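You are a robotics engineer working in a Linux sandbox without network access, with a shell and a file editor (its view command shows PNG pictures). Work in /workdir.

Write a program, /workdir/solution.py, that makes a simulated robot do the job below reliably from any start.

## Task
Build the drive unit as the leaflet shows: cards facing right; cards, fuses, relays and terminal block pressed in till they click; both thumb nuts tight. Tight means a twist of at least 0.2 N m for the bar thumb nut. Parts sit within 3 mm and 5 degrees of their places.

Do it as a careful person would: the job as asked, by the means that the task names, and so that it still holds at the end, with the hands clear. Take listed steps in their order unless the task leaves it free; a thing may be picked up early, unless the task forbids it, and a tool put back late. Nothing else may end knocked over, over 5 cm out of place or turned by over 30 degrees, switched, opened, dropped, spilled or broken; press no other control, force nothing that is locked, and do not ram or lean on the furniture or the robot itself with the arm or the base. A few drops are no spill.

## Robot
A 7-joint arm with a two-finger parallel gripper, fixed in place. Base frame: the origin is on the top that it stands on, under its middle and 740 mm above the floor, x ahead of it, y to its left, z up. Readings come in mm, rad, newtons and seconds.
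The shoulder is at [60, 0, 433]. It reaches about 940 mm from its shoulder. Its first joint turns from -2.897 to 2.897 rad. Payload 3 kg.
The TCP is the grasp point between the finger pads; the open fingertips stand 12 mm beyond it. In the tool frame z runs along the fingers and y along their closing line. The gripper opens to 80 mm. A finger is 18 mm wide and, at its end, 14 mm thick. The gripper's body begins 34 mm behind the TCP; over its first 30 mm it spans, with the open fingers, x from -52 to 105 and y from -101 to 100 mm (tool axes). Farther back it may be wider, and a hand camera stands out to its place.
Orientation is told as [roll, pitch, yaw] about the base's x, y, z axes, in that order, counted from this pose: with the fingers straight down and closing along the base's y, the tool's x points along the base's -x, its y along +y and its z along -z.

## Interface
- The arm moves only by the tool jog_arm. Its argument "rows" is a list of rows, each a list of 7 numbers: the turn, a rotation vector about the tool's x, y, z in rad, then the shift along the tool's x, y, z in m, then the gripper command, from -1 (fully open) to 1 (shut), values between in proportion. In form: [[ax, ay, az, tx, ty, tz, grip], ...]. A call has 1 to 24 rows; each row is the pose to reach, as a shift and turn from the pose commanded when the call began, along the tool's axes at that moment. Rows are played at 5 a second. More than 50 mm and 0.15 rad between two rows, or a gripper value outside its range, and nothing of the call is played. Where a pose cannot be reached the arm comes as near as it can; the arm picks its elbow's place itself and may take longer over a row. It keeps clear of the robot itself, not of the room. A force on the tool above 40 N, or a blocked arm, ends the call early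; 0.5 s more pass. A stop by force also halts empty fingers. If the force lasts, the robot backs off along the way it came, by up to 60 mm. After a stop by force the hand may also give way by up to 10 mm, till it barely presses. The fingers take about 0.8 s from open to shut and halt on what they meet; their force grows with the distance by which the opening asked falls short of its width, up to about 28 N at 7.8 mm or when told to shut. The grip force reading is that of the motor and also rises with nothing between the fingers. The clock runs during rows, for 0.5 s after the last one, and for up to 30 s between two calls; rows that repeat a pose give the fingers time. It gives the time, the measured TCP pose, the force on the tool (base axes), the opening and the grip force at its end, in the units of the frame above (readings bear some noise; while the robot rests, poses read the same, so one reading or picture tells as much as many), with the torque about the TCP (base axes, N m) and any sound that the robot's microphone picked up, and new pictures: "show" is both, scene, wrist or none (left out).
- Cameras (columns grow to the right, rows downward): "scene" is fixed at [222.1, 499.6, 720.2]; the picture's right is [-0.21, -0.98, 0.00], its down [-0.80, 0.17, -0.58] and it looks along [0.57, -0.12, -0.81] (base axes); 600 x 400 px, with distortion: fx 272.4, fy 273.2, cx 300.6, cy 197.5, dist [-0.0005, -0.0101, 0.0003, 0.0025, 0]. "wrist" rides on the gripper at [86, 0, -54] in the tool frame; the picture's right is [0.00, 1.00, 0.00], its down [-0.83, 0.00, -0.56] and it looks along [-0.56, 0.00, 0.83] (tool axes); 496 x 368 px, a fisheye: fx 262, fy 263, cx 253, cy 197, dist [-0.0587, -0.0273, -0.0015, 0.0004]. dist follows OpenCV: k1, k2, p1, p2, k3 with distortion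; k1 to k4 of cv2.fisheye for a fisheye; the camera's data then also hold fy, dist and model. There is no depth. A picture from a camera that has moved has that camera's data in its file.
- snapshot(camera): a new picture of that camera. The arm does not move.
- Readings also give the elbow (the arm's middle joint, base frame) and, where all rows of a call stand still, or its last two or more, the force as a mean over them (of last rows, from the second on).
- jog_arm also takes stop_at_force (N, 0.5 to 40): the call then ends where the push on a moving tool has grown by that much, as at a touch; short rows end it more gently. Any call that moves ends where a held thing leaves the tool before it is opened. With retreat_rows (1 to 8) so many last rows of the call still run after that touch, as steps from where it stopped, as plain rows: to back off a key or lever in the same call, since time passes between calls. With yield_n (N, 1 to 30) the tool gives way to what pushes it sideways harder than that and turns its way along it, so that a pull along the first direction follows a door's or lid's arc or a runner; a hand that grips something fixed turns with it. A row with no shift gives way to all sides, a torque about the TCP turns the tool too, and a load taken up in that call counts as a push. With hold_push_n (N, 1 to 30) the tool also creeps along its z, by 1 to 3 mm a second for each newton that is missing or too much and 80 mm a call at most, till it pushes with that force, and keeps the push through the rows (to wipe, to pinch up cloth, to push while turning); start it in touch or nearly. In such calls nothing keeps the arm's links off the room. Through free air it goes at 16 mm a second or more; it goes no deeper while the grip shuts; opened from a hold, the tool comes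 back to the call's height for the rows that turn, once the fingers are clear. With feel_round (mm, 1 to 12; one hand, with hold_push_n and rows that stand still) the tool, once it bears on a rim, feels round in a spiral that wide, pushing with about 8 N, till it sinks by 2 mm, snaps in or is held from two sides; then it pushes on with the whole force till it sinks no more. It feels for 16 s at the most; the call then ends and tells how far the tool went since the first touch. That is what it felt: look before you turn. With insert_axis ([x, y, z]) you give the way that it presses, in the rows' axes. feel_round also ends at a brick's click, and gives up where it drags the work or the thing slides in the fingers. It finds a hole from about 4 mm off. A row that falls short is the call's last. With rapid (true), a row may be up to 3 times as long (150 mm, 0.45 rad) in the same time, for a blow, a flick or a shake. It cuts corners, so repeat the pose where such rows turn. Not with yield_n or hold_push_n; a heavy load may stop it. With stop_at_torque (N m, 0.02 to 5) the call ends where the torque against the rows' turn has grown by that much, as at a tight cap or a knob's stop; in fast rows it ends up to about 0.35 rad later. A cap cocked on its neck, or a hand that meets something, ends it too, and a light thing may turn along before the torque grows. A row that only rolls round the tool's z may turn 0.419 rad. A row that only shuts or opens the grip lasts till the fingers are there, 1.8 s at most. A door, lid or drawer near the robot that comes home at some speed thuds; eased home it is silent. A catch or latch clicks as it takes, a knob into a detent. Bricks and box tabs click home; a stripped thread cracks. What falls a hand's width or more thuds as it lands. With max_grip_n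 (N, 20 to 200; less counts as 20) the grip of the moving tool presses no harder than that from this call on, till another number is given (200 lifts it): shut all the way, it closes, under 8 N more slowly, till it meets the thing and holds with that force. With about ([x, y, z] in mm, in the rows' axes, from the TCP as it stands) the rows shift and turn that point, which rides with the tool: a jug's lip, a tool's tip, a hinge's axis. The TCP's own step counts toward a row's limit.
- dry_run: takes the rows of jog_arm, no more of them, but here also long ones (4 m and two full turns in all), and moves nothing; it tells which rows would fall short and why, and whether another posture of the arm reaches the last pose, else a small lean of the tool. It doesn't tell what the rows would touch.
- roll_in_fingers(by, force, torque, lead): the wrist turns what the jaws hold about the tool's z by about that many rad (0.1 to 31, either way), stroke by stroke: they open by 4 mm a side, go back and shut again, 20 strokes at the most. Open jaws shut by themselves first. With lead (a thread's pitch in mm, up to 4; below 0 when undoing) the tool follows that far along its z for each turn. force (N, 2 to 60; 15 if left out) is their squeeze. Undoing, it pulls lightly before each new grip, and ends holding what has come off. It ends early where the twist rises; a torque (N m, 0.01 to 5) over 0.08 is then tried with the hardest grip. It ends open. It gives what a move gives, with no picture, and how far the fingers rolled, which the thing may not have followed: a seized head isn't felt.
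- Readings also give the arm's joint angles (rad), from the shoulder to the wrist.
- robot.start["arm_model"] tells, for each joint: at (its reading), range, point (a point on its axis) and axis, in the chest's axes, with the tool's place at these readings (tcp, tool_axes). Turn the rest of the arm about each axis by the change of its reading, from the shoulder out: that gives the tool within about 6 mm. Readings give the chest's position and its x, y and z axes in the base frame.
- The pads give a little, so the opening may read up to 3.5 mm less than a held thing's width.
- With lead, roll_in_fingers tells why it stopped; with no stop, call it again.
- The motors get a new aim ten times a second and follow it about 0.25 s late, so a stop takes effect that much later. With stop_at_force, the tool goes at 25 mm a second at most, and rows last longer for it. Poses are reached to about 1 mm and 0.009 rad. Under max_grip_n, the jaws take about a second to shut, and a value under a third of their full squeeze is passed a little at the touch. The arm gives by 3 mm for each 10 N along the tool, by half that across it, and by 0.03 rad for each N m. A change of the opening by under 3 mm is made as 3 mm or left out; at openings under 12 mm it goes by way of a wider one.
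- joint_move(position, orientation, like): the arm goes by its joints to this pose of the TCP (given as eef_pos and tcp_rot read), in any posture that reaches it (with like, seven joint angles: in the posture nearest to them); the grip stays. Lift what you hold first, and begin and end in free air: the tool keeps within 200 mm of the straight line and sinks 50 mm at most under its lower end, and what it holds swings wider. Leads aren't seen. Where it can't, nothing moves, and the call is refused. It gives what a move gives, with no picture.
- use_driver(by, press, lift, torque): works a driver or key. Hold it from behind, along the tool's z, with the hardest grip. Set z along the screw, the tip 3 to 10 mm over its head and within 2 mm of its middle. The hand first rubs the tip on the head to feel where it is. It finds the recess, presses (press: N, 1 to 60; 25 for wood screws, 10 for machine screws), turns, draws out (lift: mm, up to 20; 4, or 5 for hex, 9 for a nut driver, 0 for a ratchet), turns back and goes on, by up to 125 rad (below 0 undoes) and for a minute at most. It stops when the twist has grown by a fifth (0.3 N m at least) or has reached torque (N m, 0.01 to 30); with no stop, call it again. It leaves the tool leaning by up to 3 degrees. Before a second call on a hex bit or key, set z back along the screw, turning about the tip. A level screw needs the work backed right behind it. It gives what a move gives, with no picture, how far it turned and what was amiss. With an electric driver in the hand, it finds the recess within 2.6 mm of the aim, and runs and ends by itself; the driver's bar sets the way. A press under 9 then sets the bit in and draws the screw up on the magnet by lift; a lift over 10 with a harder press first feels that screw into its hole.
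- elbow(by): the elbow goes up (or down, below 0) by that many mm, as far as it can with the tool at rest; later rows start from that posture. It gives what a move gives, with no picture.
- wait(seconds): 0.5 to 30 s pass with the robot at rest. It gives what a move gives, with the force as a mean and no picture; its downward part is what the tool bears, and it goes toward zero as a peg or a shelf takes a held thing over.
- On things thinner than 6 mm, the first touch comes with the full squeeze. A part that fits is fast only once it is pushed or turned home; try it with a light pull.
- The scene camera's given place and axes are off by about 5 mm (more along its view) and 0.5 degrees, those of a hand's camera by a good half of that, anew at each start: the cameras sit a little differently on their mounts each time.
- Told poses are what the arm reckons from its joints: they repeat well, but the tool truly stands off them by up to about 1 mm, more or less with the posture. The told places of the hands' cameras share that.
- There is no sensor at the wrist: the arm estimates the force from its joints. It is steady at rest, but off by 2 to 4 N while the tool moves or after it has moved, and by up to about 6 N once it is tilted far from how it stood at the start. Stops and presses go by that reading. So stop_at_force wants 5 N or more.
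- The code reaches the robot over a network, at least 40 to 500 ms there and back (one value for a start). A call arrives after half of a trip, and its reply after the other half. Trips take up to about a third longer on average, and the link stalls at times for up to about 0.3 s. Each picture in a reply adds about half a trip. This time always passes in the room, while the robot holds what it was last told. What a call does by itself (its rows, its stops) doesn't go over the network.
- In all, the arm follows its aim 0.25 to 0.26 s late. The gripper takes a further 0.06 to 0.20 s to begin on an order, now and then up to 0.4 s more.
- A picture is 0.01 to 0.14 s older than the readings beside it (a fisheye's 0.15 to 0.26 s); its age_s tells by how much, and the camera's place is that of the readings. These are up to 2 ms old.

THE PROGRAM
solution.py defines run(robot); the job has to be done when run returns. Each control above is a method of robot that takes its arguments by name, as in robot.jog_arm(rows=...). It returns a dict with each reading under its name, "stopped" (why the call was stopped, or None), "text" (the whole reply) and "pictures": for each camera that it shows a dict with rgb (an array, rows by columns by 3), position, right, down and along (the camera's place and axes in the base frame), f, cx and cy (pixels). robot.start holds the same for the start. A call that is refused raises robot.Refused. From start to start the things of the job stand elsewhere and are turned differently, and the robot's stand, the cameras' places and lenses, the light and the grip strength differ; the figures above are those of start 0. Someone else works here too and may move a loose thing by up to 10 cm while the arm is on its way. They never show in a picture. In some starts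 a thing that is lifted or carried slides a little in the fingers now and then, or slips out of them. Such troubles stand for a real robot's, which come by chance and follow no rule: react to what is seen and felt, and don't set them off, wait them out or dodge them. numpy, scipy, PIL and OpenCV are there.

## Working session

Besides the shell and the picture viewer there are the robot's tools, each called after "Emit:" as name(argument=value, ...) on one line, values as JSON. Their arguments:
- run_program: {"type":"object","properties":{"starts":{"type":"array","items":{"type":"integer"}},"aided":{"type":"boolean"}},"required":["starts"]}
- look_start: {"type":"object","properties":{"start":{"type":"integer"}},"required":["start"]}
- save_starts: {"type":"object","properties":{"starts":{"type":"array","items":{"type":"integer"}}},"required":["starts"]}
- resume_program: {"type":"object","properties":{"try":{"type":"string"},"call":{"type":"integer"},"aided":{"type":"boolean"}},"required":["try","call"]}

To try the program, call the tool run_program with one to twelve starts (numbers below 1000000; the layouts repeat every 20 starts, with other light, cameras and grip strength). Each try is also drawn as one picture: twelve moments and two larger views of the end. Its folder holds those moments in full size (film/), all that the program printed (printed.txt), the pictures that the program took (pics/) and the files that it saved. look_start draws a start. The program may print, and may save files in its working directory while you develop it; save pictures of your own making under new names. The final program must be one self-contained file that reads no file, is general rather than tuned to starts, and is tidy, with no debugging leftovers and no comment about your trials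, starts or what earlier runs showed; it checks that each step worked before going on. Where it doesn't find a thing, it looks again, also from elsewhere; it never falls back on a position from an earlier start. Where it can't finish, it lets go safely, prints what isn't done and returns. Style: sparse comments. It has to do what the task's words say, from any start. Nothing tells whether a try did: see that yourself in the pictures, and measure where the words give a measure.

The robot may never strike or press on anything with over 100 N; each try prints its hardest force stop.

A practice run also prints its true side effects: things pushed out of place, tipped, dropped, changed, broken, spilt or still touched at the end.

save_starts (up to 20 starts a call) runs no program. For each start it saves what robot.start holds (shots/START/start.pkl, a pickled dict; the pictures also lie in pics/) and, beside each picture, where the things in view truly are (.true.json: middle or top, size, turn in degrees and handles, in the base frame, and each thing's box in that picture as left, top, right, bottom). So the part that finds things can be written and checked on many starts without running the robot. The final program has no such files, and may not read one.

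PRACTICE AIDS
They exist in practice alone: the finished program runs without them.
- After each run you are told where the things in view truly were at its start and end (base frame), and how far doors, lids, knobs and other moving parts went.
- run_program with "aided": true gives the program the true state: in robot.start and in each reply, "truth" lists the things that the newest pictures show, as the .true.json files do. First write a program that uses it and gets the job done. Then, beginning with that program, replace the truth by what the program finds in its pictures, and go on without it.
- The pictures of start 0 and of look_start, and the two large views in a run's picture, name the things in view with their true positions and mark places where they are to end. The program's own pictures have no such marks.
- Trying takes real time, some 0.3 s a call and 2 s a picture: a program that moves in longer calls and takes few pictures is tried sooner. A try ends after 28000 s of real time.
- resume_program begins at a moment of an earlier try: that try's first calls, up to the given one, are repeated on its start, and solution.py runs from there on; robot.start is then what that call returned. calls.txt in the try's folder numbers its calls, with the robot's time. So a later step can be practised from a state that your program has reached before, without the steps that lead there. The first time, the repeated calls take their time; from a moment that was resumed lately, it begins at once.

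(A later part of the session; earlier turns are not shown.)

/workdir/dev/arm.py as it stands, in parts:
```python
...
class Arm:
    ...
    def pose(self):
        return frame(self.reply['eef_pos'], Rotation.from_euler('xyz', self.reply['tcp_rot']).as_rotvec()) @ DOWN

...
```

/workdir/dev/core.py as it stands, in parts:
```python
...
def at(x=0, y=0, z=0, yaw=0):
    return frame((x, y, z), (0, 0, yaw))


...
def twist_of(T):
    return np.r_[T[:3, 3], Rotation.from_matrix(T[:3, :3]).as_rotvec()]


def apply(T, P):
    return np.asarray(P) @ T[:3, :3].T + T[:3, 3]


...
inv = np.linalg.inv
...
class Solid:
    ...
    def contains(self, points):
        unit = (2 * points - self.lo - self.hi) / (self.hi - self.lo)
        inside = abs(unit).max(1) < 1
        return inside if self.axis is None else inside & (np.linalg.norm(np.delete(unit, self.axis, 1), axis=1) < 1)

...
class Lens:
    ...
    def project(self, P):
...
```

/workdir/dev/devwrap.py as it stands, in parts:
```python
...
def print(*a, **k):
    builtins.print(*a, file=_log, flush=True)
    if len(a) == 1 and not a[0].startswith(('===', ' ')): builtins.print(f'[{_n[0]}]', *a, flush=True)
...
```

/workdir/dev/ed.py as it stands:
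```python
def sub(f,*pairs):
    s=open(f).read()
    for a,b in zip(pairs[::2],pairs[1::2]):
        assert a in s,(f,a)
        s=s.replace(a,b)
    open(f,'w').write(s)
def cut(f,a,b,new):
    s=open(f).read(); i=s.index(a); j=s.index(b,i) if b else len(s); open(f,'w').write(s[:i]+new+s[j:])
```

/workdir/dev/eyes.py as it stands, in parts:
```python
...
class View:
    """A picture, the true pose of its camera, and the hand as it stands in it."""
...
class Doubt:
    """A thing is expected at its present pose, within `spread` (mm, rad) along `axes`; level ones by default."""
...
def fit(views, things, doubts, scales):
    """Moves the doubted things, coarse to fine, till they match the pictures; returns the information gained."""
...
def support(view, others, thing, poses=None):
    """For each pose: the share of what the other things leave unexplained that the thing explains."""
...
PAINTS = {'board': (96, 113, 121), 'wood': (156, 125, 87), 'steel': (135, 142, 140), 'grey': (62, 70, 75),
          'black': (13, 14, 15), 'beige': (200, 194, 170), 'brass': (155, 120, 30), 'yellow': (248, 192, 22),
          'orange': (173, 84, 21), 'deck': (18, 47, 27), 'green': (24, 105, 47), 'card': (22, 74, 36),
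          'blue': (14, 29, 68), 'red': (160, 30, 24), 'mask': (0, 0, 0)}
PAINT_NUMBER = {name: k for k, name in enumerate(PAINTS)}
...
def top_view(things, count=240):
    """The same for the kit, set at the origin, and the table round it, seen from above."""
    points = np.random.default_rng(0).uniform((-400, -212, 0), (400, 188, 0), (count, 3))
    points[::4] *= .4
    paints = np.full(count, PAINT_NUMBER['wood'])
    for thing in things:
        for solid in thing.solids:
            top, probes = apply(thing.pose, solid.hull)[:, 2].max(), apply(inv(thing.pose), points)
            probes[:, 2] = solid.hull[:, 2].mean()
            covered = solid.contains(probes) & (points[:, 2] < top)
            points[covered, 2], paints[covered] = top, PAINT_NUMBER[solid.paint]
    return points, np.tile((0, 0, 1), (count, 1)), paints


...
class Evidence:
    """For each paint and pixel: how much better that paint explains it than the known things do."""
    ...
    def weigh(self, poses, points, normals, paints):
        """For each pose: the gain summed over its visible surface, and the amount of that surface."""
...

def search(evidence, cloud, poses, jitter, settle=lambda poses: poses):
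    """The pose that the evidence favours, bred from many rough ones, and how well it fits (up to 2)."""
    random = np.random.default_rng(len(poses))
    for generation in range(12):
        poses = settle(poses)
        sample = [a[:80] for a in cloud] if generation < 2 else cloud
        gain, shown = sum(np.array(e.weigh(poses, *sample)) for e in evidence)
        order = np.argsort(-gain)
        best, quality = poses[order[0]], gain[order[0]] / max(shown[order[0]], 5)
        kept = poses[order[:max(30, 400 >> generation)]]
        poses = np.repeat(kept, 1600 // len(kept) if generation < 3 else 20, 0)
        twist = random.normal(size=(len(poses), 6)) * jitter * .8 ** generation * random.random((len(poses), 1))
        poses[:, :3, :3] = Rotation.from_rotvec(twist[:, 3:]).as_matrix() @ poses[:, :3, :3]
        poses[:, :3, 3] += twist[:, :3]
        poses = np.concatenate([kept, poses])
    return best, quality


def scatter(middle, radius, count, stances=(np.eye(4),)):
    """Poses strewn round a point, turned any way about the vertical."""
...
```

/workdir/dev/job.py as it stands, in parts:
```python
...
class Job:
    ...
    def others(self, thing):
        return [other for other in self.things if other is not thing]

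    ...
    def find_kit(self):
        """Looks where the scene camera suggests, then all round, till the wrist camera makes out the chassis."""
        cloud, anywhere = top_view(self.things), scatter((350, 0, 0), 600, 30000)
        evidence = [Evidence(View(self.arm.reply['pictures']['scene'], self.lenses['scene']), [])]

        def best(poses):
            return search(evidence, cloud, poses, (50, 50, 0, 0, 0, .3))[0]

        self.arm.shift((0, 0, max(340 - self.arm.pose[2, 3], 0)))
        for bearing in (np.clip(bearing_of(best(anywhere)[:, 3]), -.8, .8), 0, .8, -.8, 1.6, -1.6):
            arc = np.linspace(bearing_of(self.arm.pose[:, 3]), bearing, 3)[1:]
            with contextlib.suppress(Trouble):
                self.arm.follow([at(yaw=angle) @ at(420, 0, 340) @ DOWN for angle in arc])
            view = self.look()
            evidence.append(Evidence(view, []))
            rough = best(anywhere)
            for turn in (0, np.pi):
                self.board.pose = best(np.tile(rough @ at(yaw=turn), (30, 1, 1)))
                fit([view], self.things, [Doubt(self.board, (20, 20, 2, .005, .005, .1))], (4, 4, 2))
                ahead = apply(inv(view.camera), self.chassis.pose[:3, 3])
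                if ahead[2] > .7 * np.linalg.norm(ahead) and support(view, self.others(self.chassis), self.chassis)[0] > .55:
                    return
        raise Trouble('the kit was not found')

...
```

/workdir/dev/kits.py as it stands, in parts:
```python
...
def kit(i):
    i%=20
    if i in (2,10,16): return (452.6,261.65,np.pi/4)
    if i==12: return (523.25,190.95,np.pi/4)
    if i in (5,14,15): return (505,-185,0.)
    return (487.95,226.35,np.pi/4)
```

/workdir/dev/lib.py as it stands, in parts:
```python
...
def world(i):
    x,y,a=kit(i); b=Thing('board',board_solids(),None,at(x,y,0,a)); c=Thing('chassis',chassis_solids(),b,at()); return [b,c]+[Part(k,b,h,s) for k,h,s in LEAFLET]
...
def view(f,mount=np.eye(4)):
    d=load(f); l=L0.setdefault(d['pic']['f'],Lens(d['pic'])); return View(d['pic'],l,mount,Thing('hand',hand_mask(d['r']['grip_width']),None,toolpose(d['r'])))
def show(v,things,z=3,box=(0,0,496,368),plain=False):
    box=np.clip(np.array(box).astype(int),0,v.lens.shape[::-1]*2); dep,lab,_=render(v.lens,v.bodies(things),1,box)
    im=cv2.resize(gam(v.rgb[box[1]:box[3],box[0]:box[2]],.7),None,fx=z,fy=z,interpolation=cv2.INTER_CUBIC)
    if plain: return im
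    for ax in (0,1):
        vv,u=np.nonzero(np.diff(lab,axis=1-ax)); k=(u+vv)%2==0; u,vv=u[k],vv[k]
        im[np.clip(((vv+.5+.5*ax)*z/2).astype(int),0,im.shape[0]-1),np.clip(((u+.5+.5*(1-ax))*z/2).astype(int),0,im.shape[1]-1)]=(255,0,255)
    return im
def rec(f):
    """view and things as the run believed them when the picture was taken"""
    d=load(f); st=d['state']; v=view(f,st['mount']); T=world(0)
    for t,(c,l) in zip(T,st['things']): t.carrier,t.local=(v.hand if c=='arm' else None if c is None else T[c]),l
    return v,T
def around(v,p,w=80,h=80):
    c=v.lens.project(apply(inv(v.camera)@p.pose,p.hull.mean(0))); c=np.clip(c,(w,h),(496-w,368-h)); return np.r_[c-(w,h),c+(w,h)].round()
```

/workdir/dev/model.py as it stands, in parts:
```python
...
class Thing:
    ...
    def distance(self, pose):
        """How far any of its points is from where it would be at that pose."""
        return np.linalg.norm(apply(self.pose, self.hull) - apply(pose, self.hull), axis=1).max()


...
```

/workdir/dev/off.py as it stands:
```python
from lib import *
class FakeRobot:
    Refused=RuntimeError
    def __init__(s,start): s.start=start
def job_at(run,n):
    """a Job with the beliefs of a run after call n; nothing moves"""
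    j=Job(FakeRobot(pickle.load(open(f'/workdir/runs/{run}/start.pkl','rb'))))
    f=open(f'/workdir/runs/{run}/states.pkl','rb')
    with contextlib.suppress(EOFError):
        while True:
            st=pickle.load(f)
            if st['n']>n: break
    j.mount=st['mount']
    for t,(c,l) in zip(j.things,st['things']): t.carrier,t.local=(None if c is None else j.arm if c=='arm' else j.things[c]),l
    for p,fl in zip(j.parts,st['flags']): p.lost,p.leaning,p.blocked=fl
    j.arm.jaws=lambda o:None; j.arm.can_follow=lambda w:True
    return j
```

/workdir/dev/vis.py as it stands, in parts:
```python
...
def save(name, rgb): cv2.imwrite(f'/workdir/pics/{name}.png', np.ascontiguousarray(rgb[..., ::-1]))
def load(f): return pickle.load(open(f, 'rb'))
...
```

View /workdir/pics/q42.png

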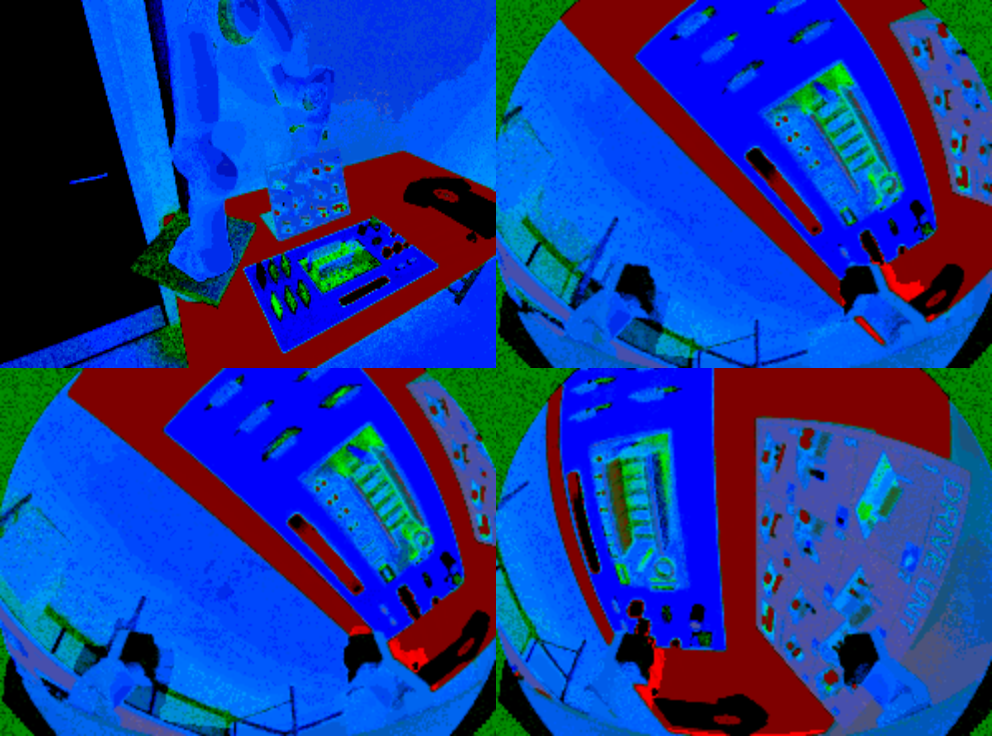

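```bash
cd /workdir; ls shots | tr '\n' ' '; cat dev/kits.py; grep -n "def board_solids" -A16 dev/model.py; grep -n BEHIND_BOARD dev/model.py
```

```text
0 1 10 11 12 13 14 15 16 17 18 19 2 3 4 5 6 7 8 9 import numpy as np, json, pickle
def kit(i):
    i%=20
    if i in (2,10,16): return (452.6,261.65,np.pi/4)
    if i==12: return (523.25,190.95,np.pi/4)
    if i in (5,14,15): return (505,-185,0.)
    return (487.95,226.35,np.pi/4)
13:def board_solids():
14-    solids = [block(0, -12, 699, 299, (0, FLOOR), 'board')]
15-    solids += [block(x, -124, 8.8, 28.8, (FLOOR, 16), 'grey') for x in (-60, 60)]
16-    for x in (200, 265):
17-        solids += [block(x, -107, 43.6, 8, (FLOOR, 15.8), 'grey')]
18-        solids += [block(x + 16 * i, -107 + 6.35 * j, 4.9, 3.5, (FLOOR, 20.6), 'grey') for i in SIDES for j in SIDES]
19-    return solids + [block(x + 3.35 * i, y, 4.1, 52, (FLOOR, 21.7), 'grey') for x, y in HOLDERS for i in SIDES]
20-
21-
22-def chassis_solids():
23-    solids = [block(0, 0, 295.7, 155.5, (11.6, 15.6), 'steel'), block(0, 0, 287.8, 149.8, (15.6, DECK), 'deck')]
24-    solids += [block(-37.5, 18 + 39 * j, 159, 3.3, (DECK, 63.8), 'steel') for j in SIDES]
25-    ends = [-115.7] + [x + 1.25 * i for x in SLOTS for i in SIDES] + [40.7]
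26-    solids += [Solid(ends[k:k + 2], span(18 + 32.7 * j, 5.7), (DECK, 61.6), 'beige')
27-               for k in range(0, 14, 2) for j in SIDES]
28-    solids += [block(x + 2.9 * i, 18, 3.1, 52, (DECK, 25.8), 'black') for x in SLOTS for i in SIDES]
29-    for x, y in STUDS:
108:BEHIND_BOARD = [Solid((-260, 260), (156 + z / 2, 420), (0, z + 10), 'mask') for z in range(0, 270, 10)]
```

Emit:
save_starts(starts=[200,201,202,203,204,205,206,207,208,209,210,211,212,213,214,215,216,217,218,219])

```text
shots/200: start.pkl, pics/000_scene.true.json, pics/000_wrist.true.json
shots/201: start.pkl, pics/000_scene.true.json, pics/000_wrist.true.json
shots/202: start.pkl, pics/000_scene.true.json, pics/000_wrist.true.json
shots/203: start.pkl, pics/000_scene.true.json, pics/000_wrist.true.json
shots/204: start.pkl, pics/000_scene.true.json, pics/000_wrist.true.json
shots/205: start.pkl, pics/000_scene.true.json, pics/000_wrist.true.json
shots/206: start.pkl, pics/000_scene.true.json, pics/000_wrist.true.json
shots/207: start.pkl, pics/000_scene.true.json, pics/000_wrist.true.json
shots/208: start.pkl, pics/000_scene.true.json, pics/000_wrist.true.json
shots/209: start.pkl, pics/000_scene.true.json, pics/000_wrist.true.json
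shots/210: start.pkl, pics/000_scene.true.json, pics/000_wrist.true.json
shots/211: start.pkl, pics/000_scene.true.json, pics/000_wrist.true.json
shots/212: start.pkl, pics/000_scene.true.json, pics/000_wrist.true.json
shots/213: start.pkl, pics/000_scene.true.json, pics/000_wrist.true.json
shots/214: start.pkl, pics/000_scene.true.json, pics/000_wrist.true.json
shots/215: start.pkl, pics/000_scene.true.json, pics/000_wrist.true.json
shots/216: start.pkl, pics/000_scene.true.json, pics/000_wrist.true.json
shots/217: start.pkl, pics/000_scene.true.json, pics/000_wrist.true.json
shots/218: start.pkl, pics/000_scene.true.json, pics/000_wrist.true.json
shots/219: start.pkl, pics/000_scene.true.json, pics/000_wrist.true.json
```

```bash
cd /workdir; python3 - <<'E'
from PIL import Image
W=Image.new('RGB',(1600,1064))
for i in range(20):
    im=Image.open(f'shots/{200+i}/pics/000_scene.png').convert('RGB'); im.thumbnail((320,266)); W.paste(im,((i%5)*320,(i//5)*266))
W.save('pics/q43.png')
E
```

```text
(no output)
```

View /workdir/pics/q43.png

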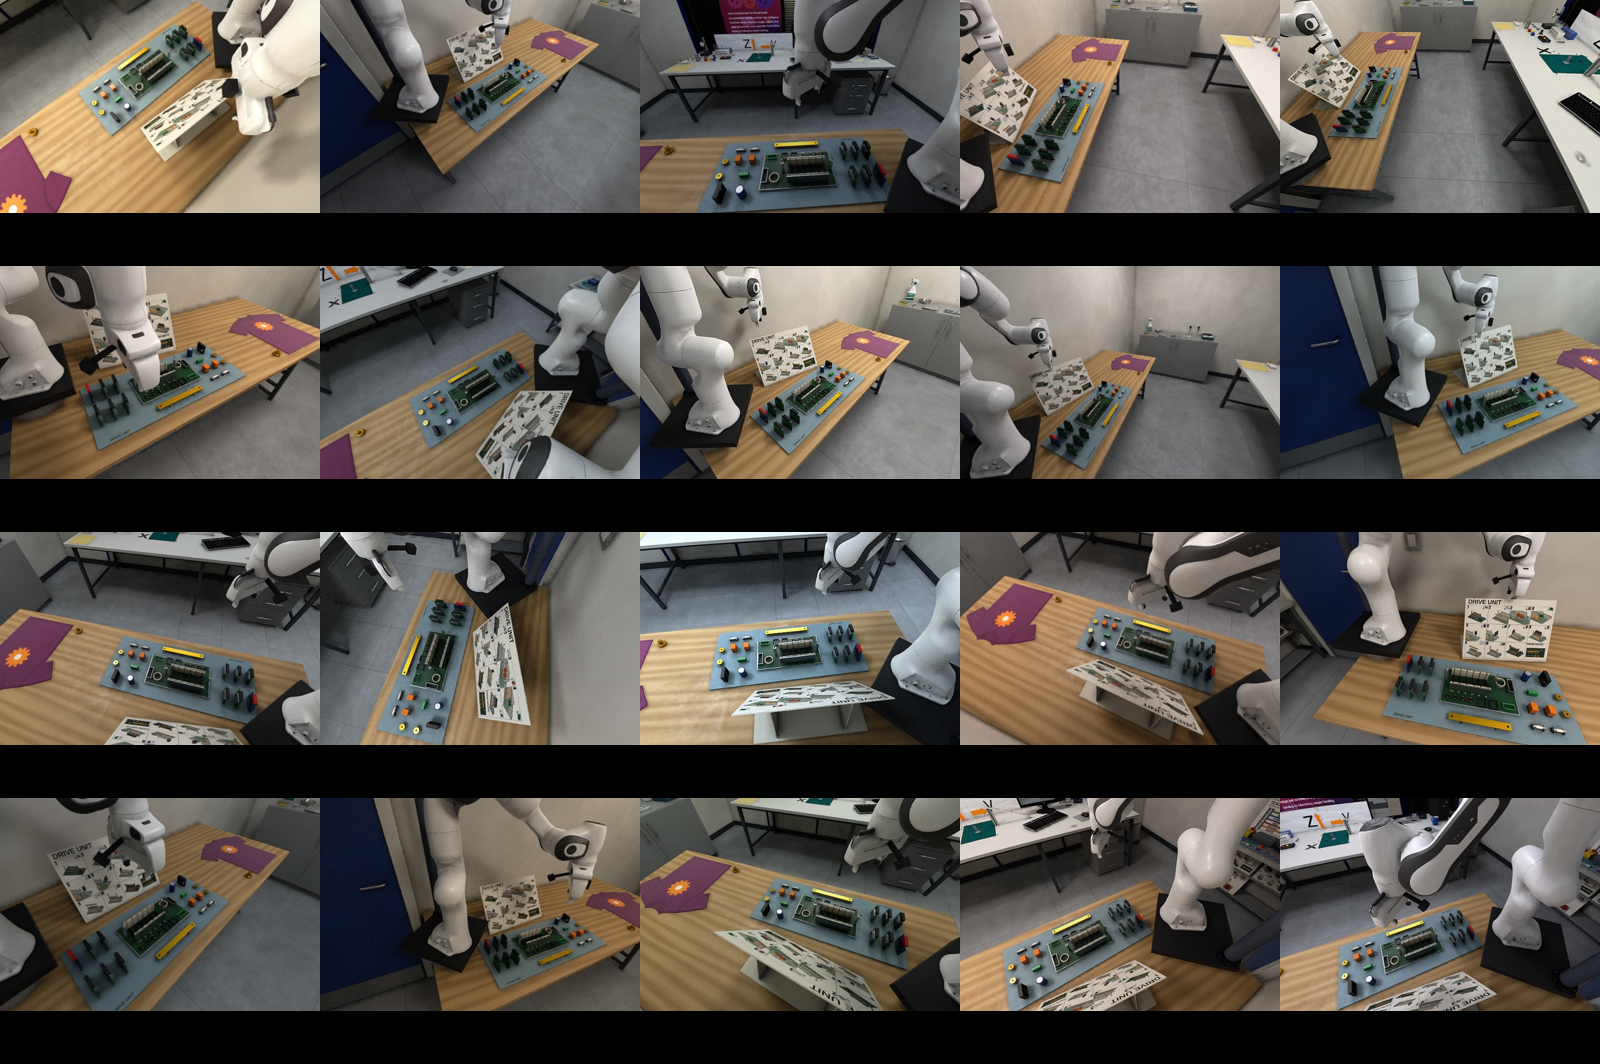

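Emit:
save_starts(starts=[220,221,222,223,224,225,226,227,228,229,230,231,232,233,234,235,236,237,238,239])

```text
shots/220: start.pkl, pics/000_scene.true.json, pics/000_wrist.true.json
shots/221: start.pkl, pics/000_scene.true.json, pics/000_wrist.true.json
shots/222: start.pkl, pics/000_scene.true.json, pics/000_wrist.true.json
shots/223: start.pkl, pics/000_scene.true.json, pics/000_wrist.true.json
shots/224: start.pkl, pics/000_scene.true.json, pics/000_wrist.true.json
shots/225: start.pkl, pics/000_scene.true.json, pics/000_wrist.true.json
shots/226: start.pkl, pics/000_scene.true.json, pics/000_wrist.true.json
shots/227: start.pkl, pics/000_scene.true.json, pics/000_wrist.true.json
shots/228: start.pkl, pics/000_scene.true.json, pics/000_wrist.true.json
shots/229: start.pkl, pics/000_scene.true.json, pics/000_wrist.true.json
shots/230: start.pkl, pics/000_scene.true.json, pics/000_wrist.true.json
shots/231: start.pkl, pics/000_scene.true.json, pics/000_wrist.true.json
shots/232: start.pkl, pics/000_scene.true.json, pics/000_wrist.true.json
shots/233: start.pkl, pics/000_scene.true.json, pics/000_wrist.true.json
shots/234: start.pkl, pics/000_scene.true.json, pics/000_wrist.true.json
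shots/235: start.pkl, pics/000_scene.true.json, pics/000_wrist.true.json
shots/236: start.pkl, pics/000_scene.true.json, pics/000_wrist.true.json
shots/237: start.pkl, pics/000_scene.true.json, pics/000_wrist.true.json
shots/238: start.pkl, pics/000_scene.true.json, pics/000_wrist.true.json
shots/239: start.pkl, pics/000_scene.true.json, pics/000_wrist.true.json
```

```bash
cd /workdir/dev; cat > b10.py <<'E'
"""rough kit search, scene only and with the first wrist view"""
from lib import *
import glob,re,sys
from multiprocessing import Pool
def tv(things, count=240, mode=0):
    if mode==0: return top_view(things)
    random=np.random.default_rng(0)
    points = random.uniform((-400, -212, 0), (400, 188, 0), (6000, 3))
    paints = np.full(len(points), PAINT_NUMBER['wood'])
    for thing in things:
        for solid in thing.solids:
            top, probes = apply(thing.pose, solid.hull)[:, 2].max(), apply(inv(thing.pose), points)
            probes[:, 2] = solid.hull[:, 2].mean()
            covered = solid.contains(probes) & (points[:, 2] < top)
            points[covered, 2], paints[covered] = top, PAINT_NUMBER[solid.paint]
    share=np.bincount(paints)[paints]**-[0,.5,.5,.8][mode]*np.where(paints==PAINT_NUMBER['wood'],[0,1.5,2.2,2.5][mode],1)
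    c=random.choice(len(points),count,p=share/share.sum())
    return points[c], np.tile((0, 0, 1), (count, 1)), paints[c]
T=world(0); T[0].local=at(); clouds=[tv(T,mode=m) for m in range(4)]; anywhere=scatter((350,0,0),600,30000)
for c in clouds: print({list(PAINTS)[k]:int((c[2]==k).sum()) for k in np.unique(c[2])})
def one(d):
    n=int(re.findall(r'\d+',d)[-1]); x,y,a=kit(n); true=at(x,y,0,a)
    st=pickle.load(open(d+'/start.pkl','rb')); p=st['pictures']['scene']
    if st['time']>1: return None
    ev=[Evidence(View(p,Lens(p)),[])]
    out=[n]
    for c in clouds:
        b,q=search(ev,c,anywhere,(50,50,0,0,0,.3)); t=twist_of(inv(true)@b); g=ev[0].weigh(np.array([true,b]),*c)[0]
        out+=[np.linalg.norm((b-true)[:3,3]),abs(t[5]),g[0],g[1]]
    return out
ds={int(re.findall(r'\d+',d)[-1]):d for d in sorted(glob.glob('../runs/0[23]*'))+glob.glob('../shots/*') if os.path.exists(d+'/start.pkl') and 'resume' not in d}
with Pool(2) as P: R=np.array([r for r in P.map(one,list(ds.values())) if r])
np.save('b10.npy',R); print(len(R))
for m in range(4):
    r=R[:,1+4*m:5+4*m]; bad=r[:,0]>80
    print(m,'far',bad.sum(),'flipped',((r[:,1]>1)&~bad).sum(),'median err',np.median(r[:,0]).round(1),[(int(n),int(a),int(b)) for n,a,b in zip(R[bad,0],r[bad,2],r[bad,3])])
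E
export OMP_NUM_THREADS=1 OPENBLAS_NUM_THREADS=1; time python3 b10.py
```

```text
{'board': 95, 'wood': 54, 'steel': 8, 'grey': 1, 'black': 11, 'beige': 2, 'brass': 1, 'yellow': 4, 'orange': 1, 'deck': 60, 'green': 1, 'card': 1, 'red': 1}
{'board': 58, 'wood': 80, 'steel': 13, 'grey': 3, 'black': 14, 'beige': 8, 'brass': 9, 'yellow': 12, 'orange': 5, 'deck': 20, 'green': 8, 'card': 2, 'blue': 4, 'red': 4}
{'board': 55, 'wood': 92, 'steel': 15, 'grey': 1, 'black': 7, 'beige': 9, 'brass': 5, 'yellow': 9, 'orange': 6, 'deck': 23, 'green': 6, 'card': 5, 'blue': 4, 'red': 3}
{'board': 32, 'wood': 69, 'steel': 11, 'grey': 6, 'black': 19, 'beige': 15, 'brass': 14, 'yellow': 6, 'orange': 14, 'deck': 15, 'green': 12, 'card': 7, 'blue': 13, 'red': 7}
102
0 far 19 flipped 4 median err 11.0 [(3, 131, 115), (101, 102, 116), (60, 159, 120), (62, -10, 0), (65, 79, 94), (114, 125, 126), (121, 13, 40), (127, 70, 81), (128, 52, 95), (130, 109, 91), (212, 26, 59), (204, 63, 82), (6, 42, 54), (234, 63, 3), (15, 54, 89), (232, 46, 64), (16, 4, 0), (4, 63, 74), (228, 99, 103)]
1 far 46 flipped 0 median err 15.2 [(0, 42, 0), (5, 76, 26), (21, 43, 4), (22, 44, 0), (27, 28, 10), (101, 40, 47), (106, 14, 22), (109, 53, 20), (60, 77, 58), (111, 34, 29), (112, 32, 2), (114, 59, 32), (115, 45, 35), (120, 58, 19), (121, 4, 22), (124, -1, 3), (126, 32, 26), (129, 5, 11), (130, 57, 11), (219, 49, 0), (212, -25, 0), (239, 69, 26), (227, 52, 24), (230, 44, 23), (233, -32, 6), (231, 3, 39), (202, 31, 11), (204, 1, 21), (207, 12, 3), (11, 47, 37), (6, -30, 16), (211, 14, 30), (237, 58, 11), (201, 47, 39), (200, -4, 0), (218, 22, 12), (234, 59, 0), (238, 59, 36), (7, 16, 38), (222, 37, 26), (15, 65, 40), (232, -23, 22), (16, -62, 0), (4, 18, 6), (228, 44, 27), (1, 82, 29)]
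2 far 54 flipped 2 median err 384.0 [(13, 77, 0), (8, 95, 20), (3, 81, 0), (5, 85, 25), (21, 46, 0), (25, 28, 16), (28, 46, 0), (32, 46, 2), (34, 101, 32), (42, 9, 0), (110, 74, 0), (60, 98, 66), (65, 51, 61), (72, 30, 0), (74, 47, 13), (112, 33, 0), (113, 53, 8), (114, 71, 18), (115, 48, 38), (116, 88, 0), (119, 88, 0), (120, 71, 4), (121, 6, 33), (124, 14, 0), (126, 32, 0), (127, 20, 5), (129, 22, 0), (130, 40, 19), (212, -33, 0), (227, 37, 27), (230, 53, 0), (202, 43, 6), (204, 6, 0), (207, 36, 3), (210, 89, 4), (11, 41, 15), (6, -17, 39), (211, 41, 29), (14, 66, 24), (237, 64, 3), (205, 42, 0), (218, 14, 0), (234, 51, 0), (215, 45, 48), (229, 22, 27), (7, 7, 39), (222, 45, 0), (15, 42, 58), (216, -27, 0), (232, -29, 28), (16, -55, 0), (4, 36, 0), (224, 64, 5), (228, 42, 0)]
3 far 91 flipped 0 median err 658.9 [(0, 3, 1), (13, 51, 0), (18, 16, 9), (8, 14, 13), (9, 14, 6), (12, 24, 0), (2, 10, 1), (3, 20, 0), (5, 35, 9), (21, 0, 4), (22, 57, 0), (25, 10, 9), (27, 59, 8), (28, -23, 1), (32, 43, 4), (34, 55, 13), (40, -3, 0), (42, -13, 0), (45, -41, 9), (101, 16, 6), (103, 39, 2), (106, -43, 0), (109, 54, 0), (110, 37, 0), (60, 22, 28), (62, -41, 0), (65, 20, 23), (67, 8, 0), (72, -44, 2), (74, 17, 3), (111, 16, 3), (112, 1, 8), (113, -10, 14), (114, 62, 0), (115, -1, 17), (116, 33, 0), (117, 17, 0), (118, 20, 1), (119, 34, 0), (120, 17, 5), (121, -38, 19), (123, -21, 1), (124, -28, 1), (125, 22, 12), (126, -18, 3), (127, -43, 0), (128, 29, 10), (129, 7, 0), (130, 6, 10), (219, 50, 2), (212, -102, 0), (239, 41, 0), (227, -4, 10), (230, 27, 1), (233, -79, 4), (231, -6, 5), (17, -2, 0), (202, -22, 6), (204, -24, 8), (207, 0, 11), (217, -1, 4), (210, 30, 6), (11, 20, 9), (6, -54, 6), (211, 2, 7), (14, 41, 3), (237, 48, 4), (201, 18, 0), (221, 47, 0), (223, 14, 0), (220, 31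, 0), (200, -5, 0), (218, -1, 0), (234, 14, 0), (215, 1, 26), (229, -40, 11), (238, 55, 16), (208, 17, 1), (7, -21, 21), (222, 18, 7), (10, -57, 0), (206, -14, 0), (15, 25, 5), (216, -50, 2), (232, -81, 3), (16, -74, 2), (4, -4, 0), (214, 95, 8), (224, 18, 0), (228, -51, 1), (1, 63, 6)]
real	2m37.108s
user	4m45.912s
sys	0m21.039s
```

```bash
cd /workdir/dev; cat > b10.py <<'E'
"""rough kit search, scene only and with the first wrist view"""
from lib import *
import glob,re,sys
from multiprocessing import Pool
def tints(rgb,k):
    logs = np.log(np.float32(rgb) + 12)
    return logs - k * logs.mean(-1, keepdims=True)
class Pattern:
    def __init__(self, view, k, blur):
        self.view, self.k = view, k
        self.tints = cv2.GaussianBlur(tints(view.rgb,k), (0, 0), blur)
    def weigh(self, poses, points, normals, paints):
        poses = (inv(self.view.camera) @ poses).astype(np.float32)
        seen = points.astype(np.float32) @ poses[:, :3, :3].transpose(0, 2, 1) + poses[:, None, :3, 3]
        u, v = np.moveaxis(self.view.lens.project(seen), 2, 0).astype(int)
        inside = (u >= 0) & (v >= 0) & (u < self.tints.shape[1]) & (v < self.tints.shape[0]) & (seen[...,2] > .5*np.linalg.norm(seen,axis=2))
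        shown = inside.sum(1)
        a, b = (x - (x * inside[..., None]).sum(1, keepdims=True) / np.maximum(shown, 1)[:, None, None] for x in (self.tints[v * inside, u * inside], tints(list(PAINTS.values()),self.k)[paints]))
        ab, aa, bb = (np.einsum('npc,npc,np->n', x, y, inside) for x, y in ((a, b), (a, a), (b, b)))
        return ab / np.sqrt((aa + 1) * (bb + 1)) * np.sqrt(shown), shown
def tv(things, count=240):
    points = np.random.default_rng(0).uniform((-400, -212, 0), (400, 188, 0), (count, 3))
    paints = np.full(count, PAINT_NUMBER['wood'])
    for thing in things:
        for solid in thing.solids:
            top, probes = apply(thing.pose, solid.hull)[:, 2].max(), apply(inv(thing.pose), points)
            probes[:, 2] = solid.hull[:, 2].mean()
            covered = solid.contains(probes) & (points[:, 2] < top)
            points[covered, 2], paints[covered] = top, PAINT_NUMBER[solid.paint]
    return points, np.tile((0, 0, 1), (count, 1)), paints
T=world(0); T[0].local=at(); cloud=tv(T); anywhere=scatter((350,0,0),600,30000)
M=[(.8,2,cloud),(.9,2,cloud),(.8,2,top_view(T))]
def one(d):
    n=int(re.findall(r'\d+',d)[-1]); x,y,a=kit(n); true=at(x,y,0,a)
    st=pickle.load(open(d+'/start.pkl','rb')); p=st['pictures']['scene']
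    if st['time']>1: return None
    out=[n]; v=View(p,Lens(p))
    for k,blur,c in M:
        ev=[Pattern(v,k,blur)]
        b,q=search(ev,c,anywhere,(50,50,0,0,0,.3)); t=twist_of(inv(true)@b); g=ev[0].weigh(np.array([true,b]),*c)[0]
        out+=[np.linalg.norm((b-true)[:3,3]),abs(t[5]),10*g[0],10*g[1]]
    return out
ds={int(re.findall(r'\d+',d)[-1]):d for d in sorted(glob.glob('../runs/0[23]*'))+glob.glob('../shots/*') if os.path.exists(d+'/start.pkl') and 'resume' not in d}
with Pool(2) as P: R=np.array([r for r in P.map(one,list(ds.values())) if r])
np.save('b10.npy',R); print(len(R))
for m in range(len(M)):
    r=R[:,1+4*m:5+4*m]; bad=r[:,0]>80
    print(m,'far',bad.sum(),'flipped',((r[:,1]>1)&~bad).sum(),'err',np.percentile(r[:,0],[50,90,100]).round(1),np.percentile(r[:,2],[0,10,50]),[(int(n),int(a),int(b)) for n,a,b in zip(R[bad,0],r[bad,2],r[bad,3])][:12])
E
export OMP_NUM_THREADS=1 OPENBLAS_NUM_THREADS=1; time python3 b10.py
```

```text
102
0 far 0 flipped 0 err [ 8.5 15.2 21.5] [59.33 78.6  92.94] []
1 far 0 flipped 0 err [ 8.6 15.3 20.9] [59.75 82.56 96.6 ] []
2 far 0 flipped 0 err [ 8.4 15.8 24.1] [54.59 79.27 89.84] []
real	2m45.879s
user	5m0.038s
sys	0m23.619s
```

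```bash
cd /workdir/dev; python3 - <<'E'
from ed import *
sub('eyes.py','''    points[::4] *= .4
''','')
sub('eyes.py','''def search(evidence, cloud''','''class Pattern:
    """Judges poses by how the picture's tints correlate with the paints, whatever the cast and the exposure."""

    def __init__(self, view):
        self.view = view
        self.tints = cv2.GaussianBlur(self.tint(view.rgb), (0, 0), 2)

    @staticmethod
    def tint(rgb):
        logs = np.log(np.float32(rgb) + 12)
        return logs - .9 * logs.mean(-1, keepdims=True)

    def weigh(self, poses, points, normals, paints):
        poses = (inv(self.view.camera) @ poses).astype(np.float32)
        seen = points.astype(np.float32) @ poses[:, :3, :3].transpose(0, 2, 1) + poses[:, None, :3, 3]
        u, v = np.moveaxis(self.view.lens.project(seen), 2, 0).astype(int)
        inside = (u >= 0) & (v >= 0) & (u < self.tints.shape[1]) & (v < self.tints.shape[0])
        inside &= seen[..., 2] > .5 * np.linalg.norm(seen, axis=2)
        shown = inside.sum(1)
        a, b = (x - (x * inside[..., None]).sum(1, keepdims=True) / np.maximum(shown, 1)[:, None, None]
                for x in (self.tints[v * inside, u * inside], self.tint(list(PAINTS.values()))[paints]))
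        ab, aa, bb = (np.einsum('npc,npc,np->n', x, y, inside) for x, y in ((a, b), (a, a), (b, b)))
        return ab * np.sqrt(shown / (aa + 1) / (bb + 1)), shown


def search(evidence, cloud''')
sub('job.py',"[Evidence(View(self.arm.reply['pictures']['scene'], self.lenses['scene']), [])]","[Pattern(View(self.arm.reply['pictures']['scene'], self.lenses['scene']))]",
 "evidence.append(Evidence(view, []))","evidence.append(Pattern(view))")
E
cat > b8.py <<'E'
"""find_kit's test on recorded views"""
from off import *
import glob,lib,sys,re
from multiprocessing import Pool
def one(a):
    run,k,scene=a
    st=pickle.load(open(run+'/start.pkl','rb')); j=Job(FakeRobot(st)); fs=sorted(glob.glob(run+'/v*.pkl')); n=int(re.search(r'start(\d+)',run)[1])
    x,y,yaw=kit(n%20); true=at(x,y,0,yaw)
    cloud=top_view(j.things); e=[Pattern(View(st['pictures']['scene'],j.lenses['scene']))]*scene+[Pattern(view(f)) for f in fs[:k+1]]; v=e[-1].view
    rough,q2=search(e,cloud,scatter((350,0,0),600,30000),(50,50,0,0,0,.3))
    j.board.pose=search(e,cloud,np.tile(rough,(30,1,1)),(50,50,0,0,0,.3))[0]; a=j.board.distance(true)
    fit([v],j.things,[Doubt(j.board,(20,20,2,.005,.005,.1))],(4,4,2))
    ahead=apply(inv(v.camera),j.chassis.pose[:3,3])
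    return n,k,scene,a,j.board.distance(true),ahead[2]/np.linalg.norm(ahead),support(v,j.others(j.chassis),j.chassis)[0]
runs=[(r,0,s) for r in sorted(glob.glob('../runs/02[0-47]*')+glob.glob('../runs/030*')) if os.path.exists(r+'/start.pkl') and ' find_kit ' in open(r+'/log.txt').read(300) for s in (1,0)]+[('../runs/030_start121',k,1) for k in range(1,6)]
with Pool(2) as P: R=np.array(P.map(one,runs))
print(len(R)); print(R[np.argsort(R[:,6])][:8]); print(R[np.argsort(-R[:,3])][:5]); print(R[-5:])
E
export OMP_NUM_THREADS=1 OPENBLAS_NUM_THREADS=1; time python3 b8.py
```

```text
99
[[121.     5.     1.     9.02   9.02  -0.01   0.  ]
 [121.     3.     1.     8.49   7.32   0.36   0.  ]
 [121.     4.     1.     6.71   8.16   0.39   0.  ]
 [128.     0.     0.     9.64   3.38   0.52   0.64]
 [128.     0.     1.     5.57   3.31   0.52   0.65]
 [ 45.     0.     0.     5.64  10.46   0.99   0.69]
 [  2.     0.     0.     5.72   6.11   0.99   0.69]
 [ 45.     0.     1.    16.19  10.42   0.99   0.69]]
[[122.     0.     1.    19.42   5.45   0.98   0.76]
 [126.     0.     0.    18.5    6.33   0.99   0.73]
 [ 23.     0.     1.    16.29   5.85   0.99   0.73]
 [ 45.     0.     1.    16.19  10.42   0.99   0.69]
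 [  9.     0.     1.    14.58   5.69   0.99   0.73]]
[[121.     1.     1.    10.7    5.19   0.86   0.74]
 [121.     2.     1.    14.01   4.73   0.89   0.73]
 [121.     3.     1.     8.49   7.32   0.36   0.  ]
 [121.     4.     1.     6.71   8.16   0.39   0.  ]
 [121.     5.     1.     9.02   9.02  -0.01   0.  ]]
real	2m45.431s
user	5m1.926s
sys	0m18.824s
```

```bash
cd /workdir; grep -nE "hunt|fuse:|grasp|like fuse|fit fuse" runs/030_start124/log.txt | cut -c1-190 | head -60
```

```text
21:   grasp (array([ 0.,  8., -0.]), array([-0. , -1.7, 16.9]), 10)
25:   fit fuse [ 0.4 -0.3 -0.  -0.  -0.  -5.6] 0.1s
26:   fit fuse [-0.   0.   0.   0.  -0.   5.9] kit board [-0.3 -0.2 -0.4  3.4 -0.9  1.6] chassis [ 0.   0.4  0.6  0.2  1.3 -2.1] 2.9s
27:   like fuse [11]
31:   fit fuse [ -0.   -0.4   0.   -0.   -0.1 -14.1] 0.2s
32:   fit fuse [ -0.   -0.2   0.1  -0.   -0.7 -12.1] kit board [ 0.2 -0.1 -0.2 -0.6 -0.8 -0.5] chassis [-0.2  0.1 -0.1  7.3 -1.3  3. ] 3.5s
33:   like fuse [26]
42:fuse: it slipped out of the fingers
50:   hunt 1.8522047 [ 105.33 -109.62    7.88   -0.      0.      3.05]
59:   like fuse [32 51 51 51 52 19 20 52]
60:   like fuse [28 33 34 34 34 24 26 34]
61:   hunted [0.3  0.42 0.42 0.43 0.43 0.22 0.23 0.43] [0.64 1.5  1.44 1.44 1.44 0.05 0.03 1.44] 1 False [ 108.98 -109.19    5.94   -0.      0.02   -0.18]
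62:   grasp None
63:   grasp None
64:   grasp None
65:   grasp None
66:   grasp None
67:   grasp None
68:   grasp None
69:   grasp None
70:   grasp None
71:   grasp None
73:   grasp (array([ 90.,   0., -10.]), array([ 0. ,  4.8, 18. ]), 38)
77:   fit fuse [  0.5   3.    0.6  -0.  -10.1  26. ] 0.1s
78:   fit fuse [-0.7  1.7  0.4 -0.2  6.9 72.8] kit board [ 0.1 -0.5  0.5  3.   1.1  2.7] chassis [ 0.3  0.6 -0.7 -4.7 -2.7 -2.7] 5.1s
79:   like fuse [36]
83:   fit fuse [  0.7   3.2   1.   -0.1  25.  -15.5] 0.1s
84:   fit fuse [ 1.1  5.7  1.4  0.  29.9 54.2] kit board [-0.8 -0.9  1.6  6.4  4.3  3.5] chassis [ 0.4  0.6 -1.9 -9.  -7.3 -2.8] 3.8s
85:   like fuse [46]
86:fuse: it is not where it was
93:   hunt 1.824042 [ 110.33 -103.88   12.82   -0.15   -2.15    2.15]
102:   like fuse [31 51 49 50 49 20 25 50]
103:   like fuse [39 43 39 39 39 14 12 39]
104:   hunted [0.35 0.47 0.44 0.44 0.44 0.17 0.19 0.44] [ 0.56  1.41  1.48  1.48  1.48 -0.18 -0.53  1.47] 4 False [ 108.64 -108.43    8.28   -0.     -0.     -0.18]
105:   grasp None
106:   grasp None
107:   grasp None
108:   grasp None
109:   grasp None
110:   grasp None
111:   grasp None
112:   grasp None
113:   grasp None
114:   grasp None
116:   grasp (array([ 90.,   0., -22.]), array([ 0. ,  2.6, 17.4]), 38)
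119:   fit fuse [ 0.9  2.7  0.  -0.  -0.  31.6] 0.1s
120:   fit fuse [  0.3   6.4   0.   -0.   -0.  -44.7] kit board [-0.4 -0.8  0.3 -0.1 -0.5  2.7] chassis [ 0.3  0.8 -0.6 -3.1 -2.7 -3.4] 2.5s
121:   like fuse [45]
122:fuse: it is not where it was
129:   hunt 1.8797632 [ 107.1  -109.78    7.69   -0.01    0.      3.06]
138:   like fuse [30 49 50 50 50 22 20 50]
139:   like fuse [38 46 39 40 40 14 21 39]
140:   hunted [0.34 0.47 0.44 0.45 0.45 0.18 0.21 0.45] [ 0.61  1.46  1.59  1.6   1.6  -0.07 -0.12  1.59] 4 False [ 108.51 -108.54    8.22   -0.     -0.     -0.18]
141:   grasp None
142:   grasp None
143:   grasp None
144:   grasp None
145:   grasp None
146:   grasp None
147:   grasp None
```

```bash
cd /workdir/dev; sed -n 72,92p ../runs/030_start124/log.txt | cut -c1-150; ls ../runs/030_start124/v00*.pkl | head -30 | xargs -n1 basename | tr '\n' ' '; cat > q44.py <<'E'
from lib import *
import sys
ims=[]
for n in sys.argv[2:]:
    v,T=rec(f'/workdir/runs/030_start124/v{int(n):04d}.pkl'); p=T[2+int(sys.argv[1])]
    box=around(v,p,62,50); ims.append(np.vstack([show(v,T,4,box,True),show(v,T,4,box)]))
save('q44',np.hstack(ims))
E
```

```text
37 dry every row is in reach 4.6s
   grasp (array([ 90.,   0., -10.]), array([ 0. ,  4.8, 18. ]), 38)
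38 96s fetch.pick 1 tcp [ 105.2 -108.5  139.8] F [ 1.1 -0.3 -2.3] w 48.0 
39 99s pick.go 13 tcp [ 109.4 -104.    84.3] F [-1.3  0.3  0.8] w 48.0 q [ 0.4  0.8 -0.1  1.8  0.4  0.6 -2.1] 
40 100s look.look 1 tcp [ 109.4 -104.    84.5] F [-1.2  0.2  0.7] w 48.0 
   fit fuse [  0.5   3.    0.6  -0.  -10.1  26. ] 0.1s
   fit fuse [-0.7  1.7  0.4 -0.2  6.9 72.8] kit board [ 0.1 -0.5  0.5  3.   1.1  2.7] chassis [ 0.3  0.6 -0.7 -4.7 -2.7 -2.7] 5.1s
   like fuse [36]
   colour 1.52
41 106s fetch.pick 4 tcp [ 108.2 -102.9   46.7] F [-1.4 -0.1 -1.2] w 48.0 
42 107s look.look 1 tcp [ 108.2 -102.9   46.8] F [-1.3 -0.1 -1.4] w 48.0 
   fit fuse [  0.7   3.2   1.   -0.1  25.  -15.5] 0.1s
   fit fuse [ 1.1  5.7  1.4  0.  29.9 54.2] kit board [-0.8 -0.9  1.6  6.4  4.3  3.5] chassis [ 0.4  0.6 -1.9 -9.  -7.3 -2.8] 3.8s
   like fuse [46]
fuse: it is not where it was
43 110s install.recover 1 tcp [ 108.2 -102.9   46.8] F [-1.5 -0.1 -1.1] w 48.0 
44 113s install.recover 6 tcp [ 108.5 -102.6   96.4] F [ 0.2 -0.6 -1. ] w 48.0 
45 dry every row is in reach 0.2s
46 118s look_at.go 20 tcp [ 109.  -107.7  230.1] F [-0.3 -2.  -0.6] w 48.0 q [ 0.9  0.6 -0.6  1.9  0.4  0.8 -0.3] 
47 119s look.look 1 tcp [ 109.  -107.7  230. ] F [-0.2 -1.8 -0.4] w 48.0 
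   fit kit board [-0.5  1.3  0.1 -3.9  3.1 -3.7] chassis [ 0.3 -0.6 -0.6  5.  -2.4  0.3] 1.1s
v0003.pkl v0005.pkl v0007.pkl v0009.pkl v0011.pkl v0015.pkl v0017.pkl v0030.pkl v0033.pkl v0036.pkl v0040.pkl v0042.pkl v0047.pkl v0050.pkl v0053.pkl v0056.pkl v0061.pkl v0064.pkl v0067.pkl v0070.pkl v0075.pkl v0078.pkl v0081.pkl v0084.pkl v0086.pkl v0091.pkl v0094.pkl v0097.pkl 
```

```bash
cd /workdir/dev; export OMP_NUM_THREADS=1 OPENBLAS_NUM_THREADS=1; python3 q44.py 0 40 42 47
```

```text
(no output)
```

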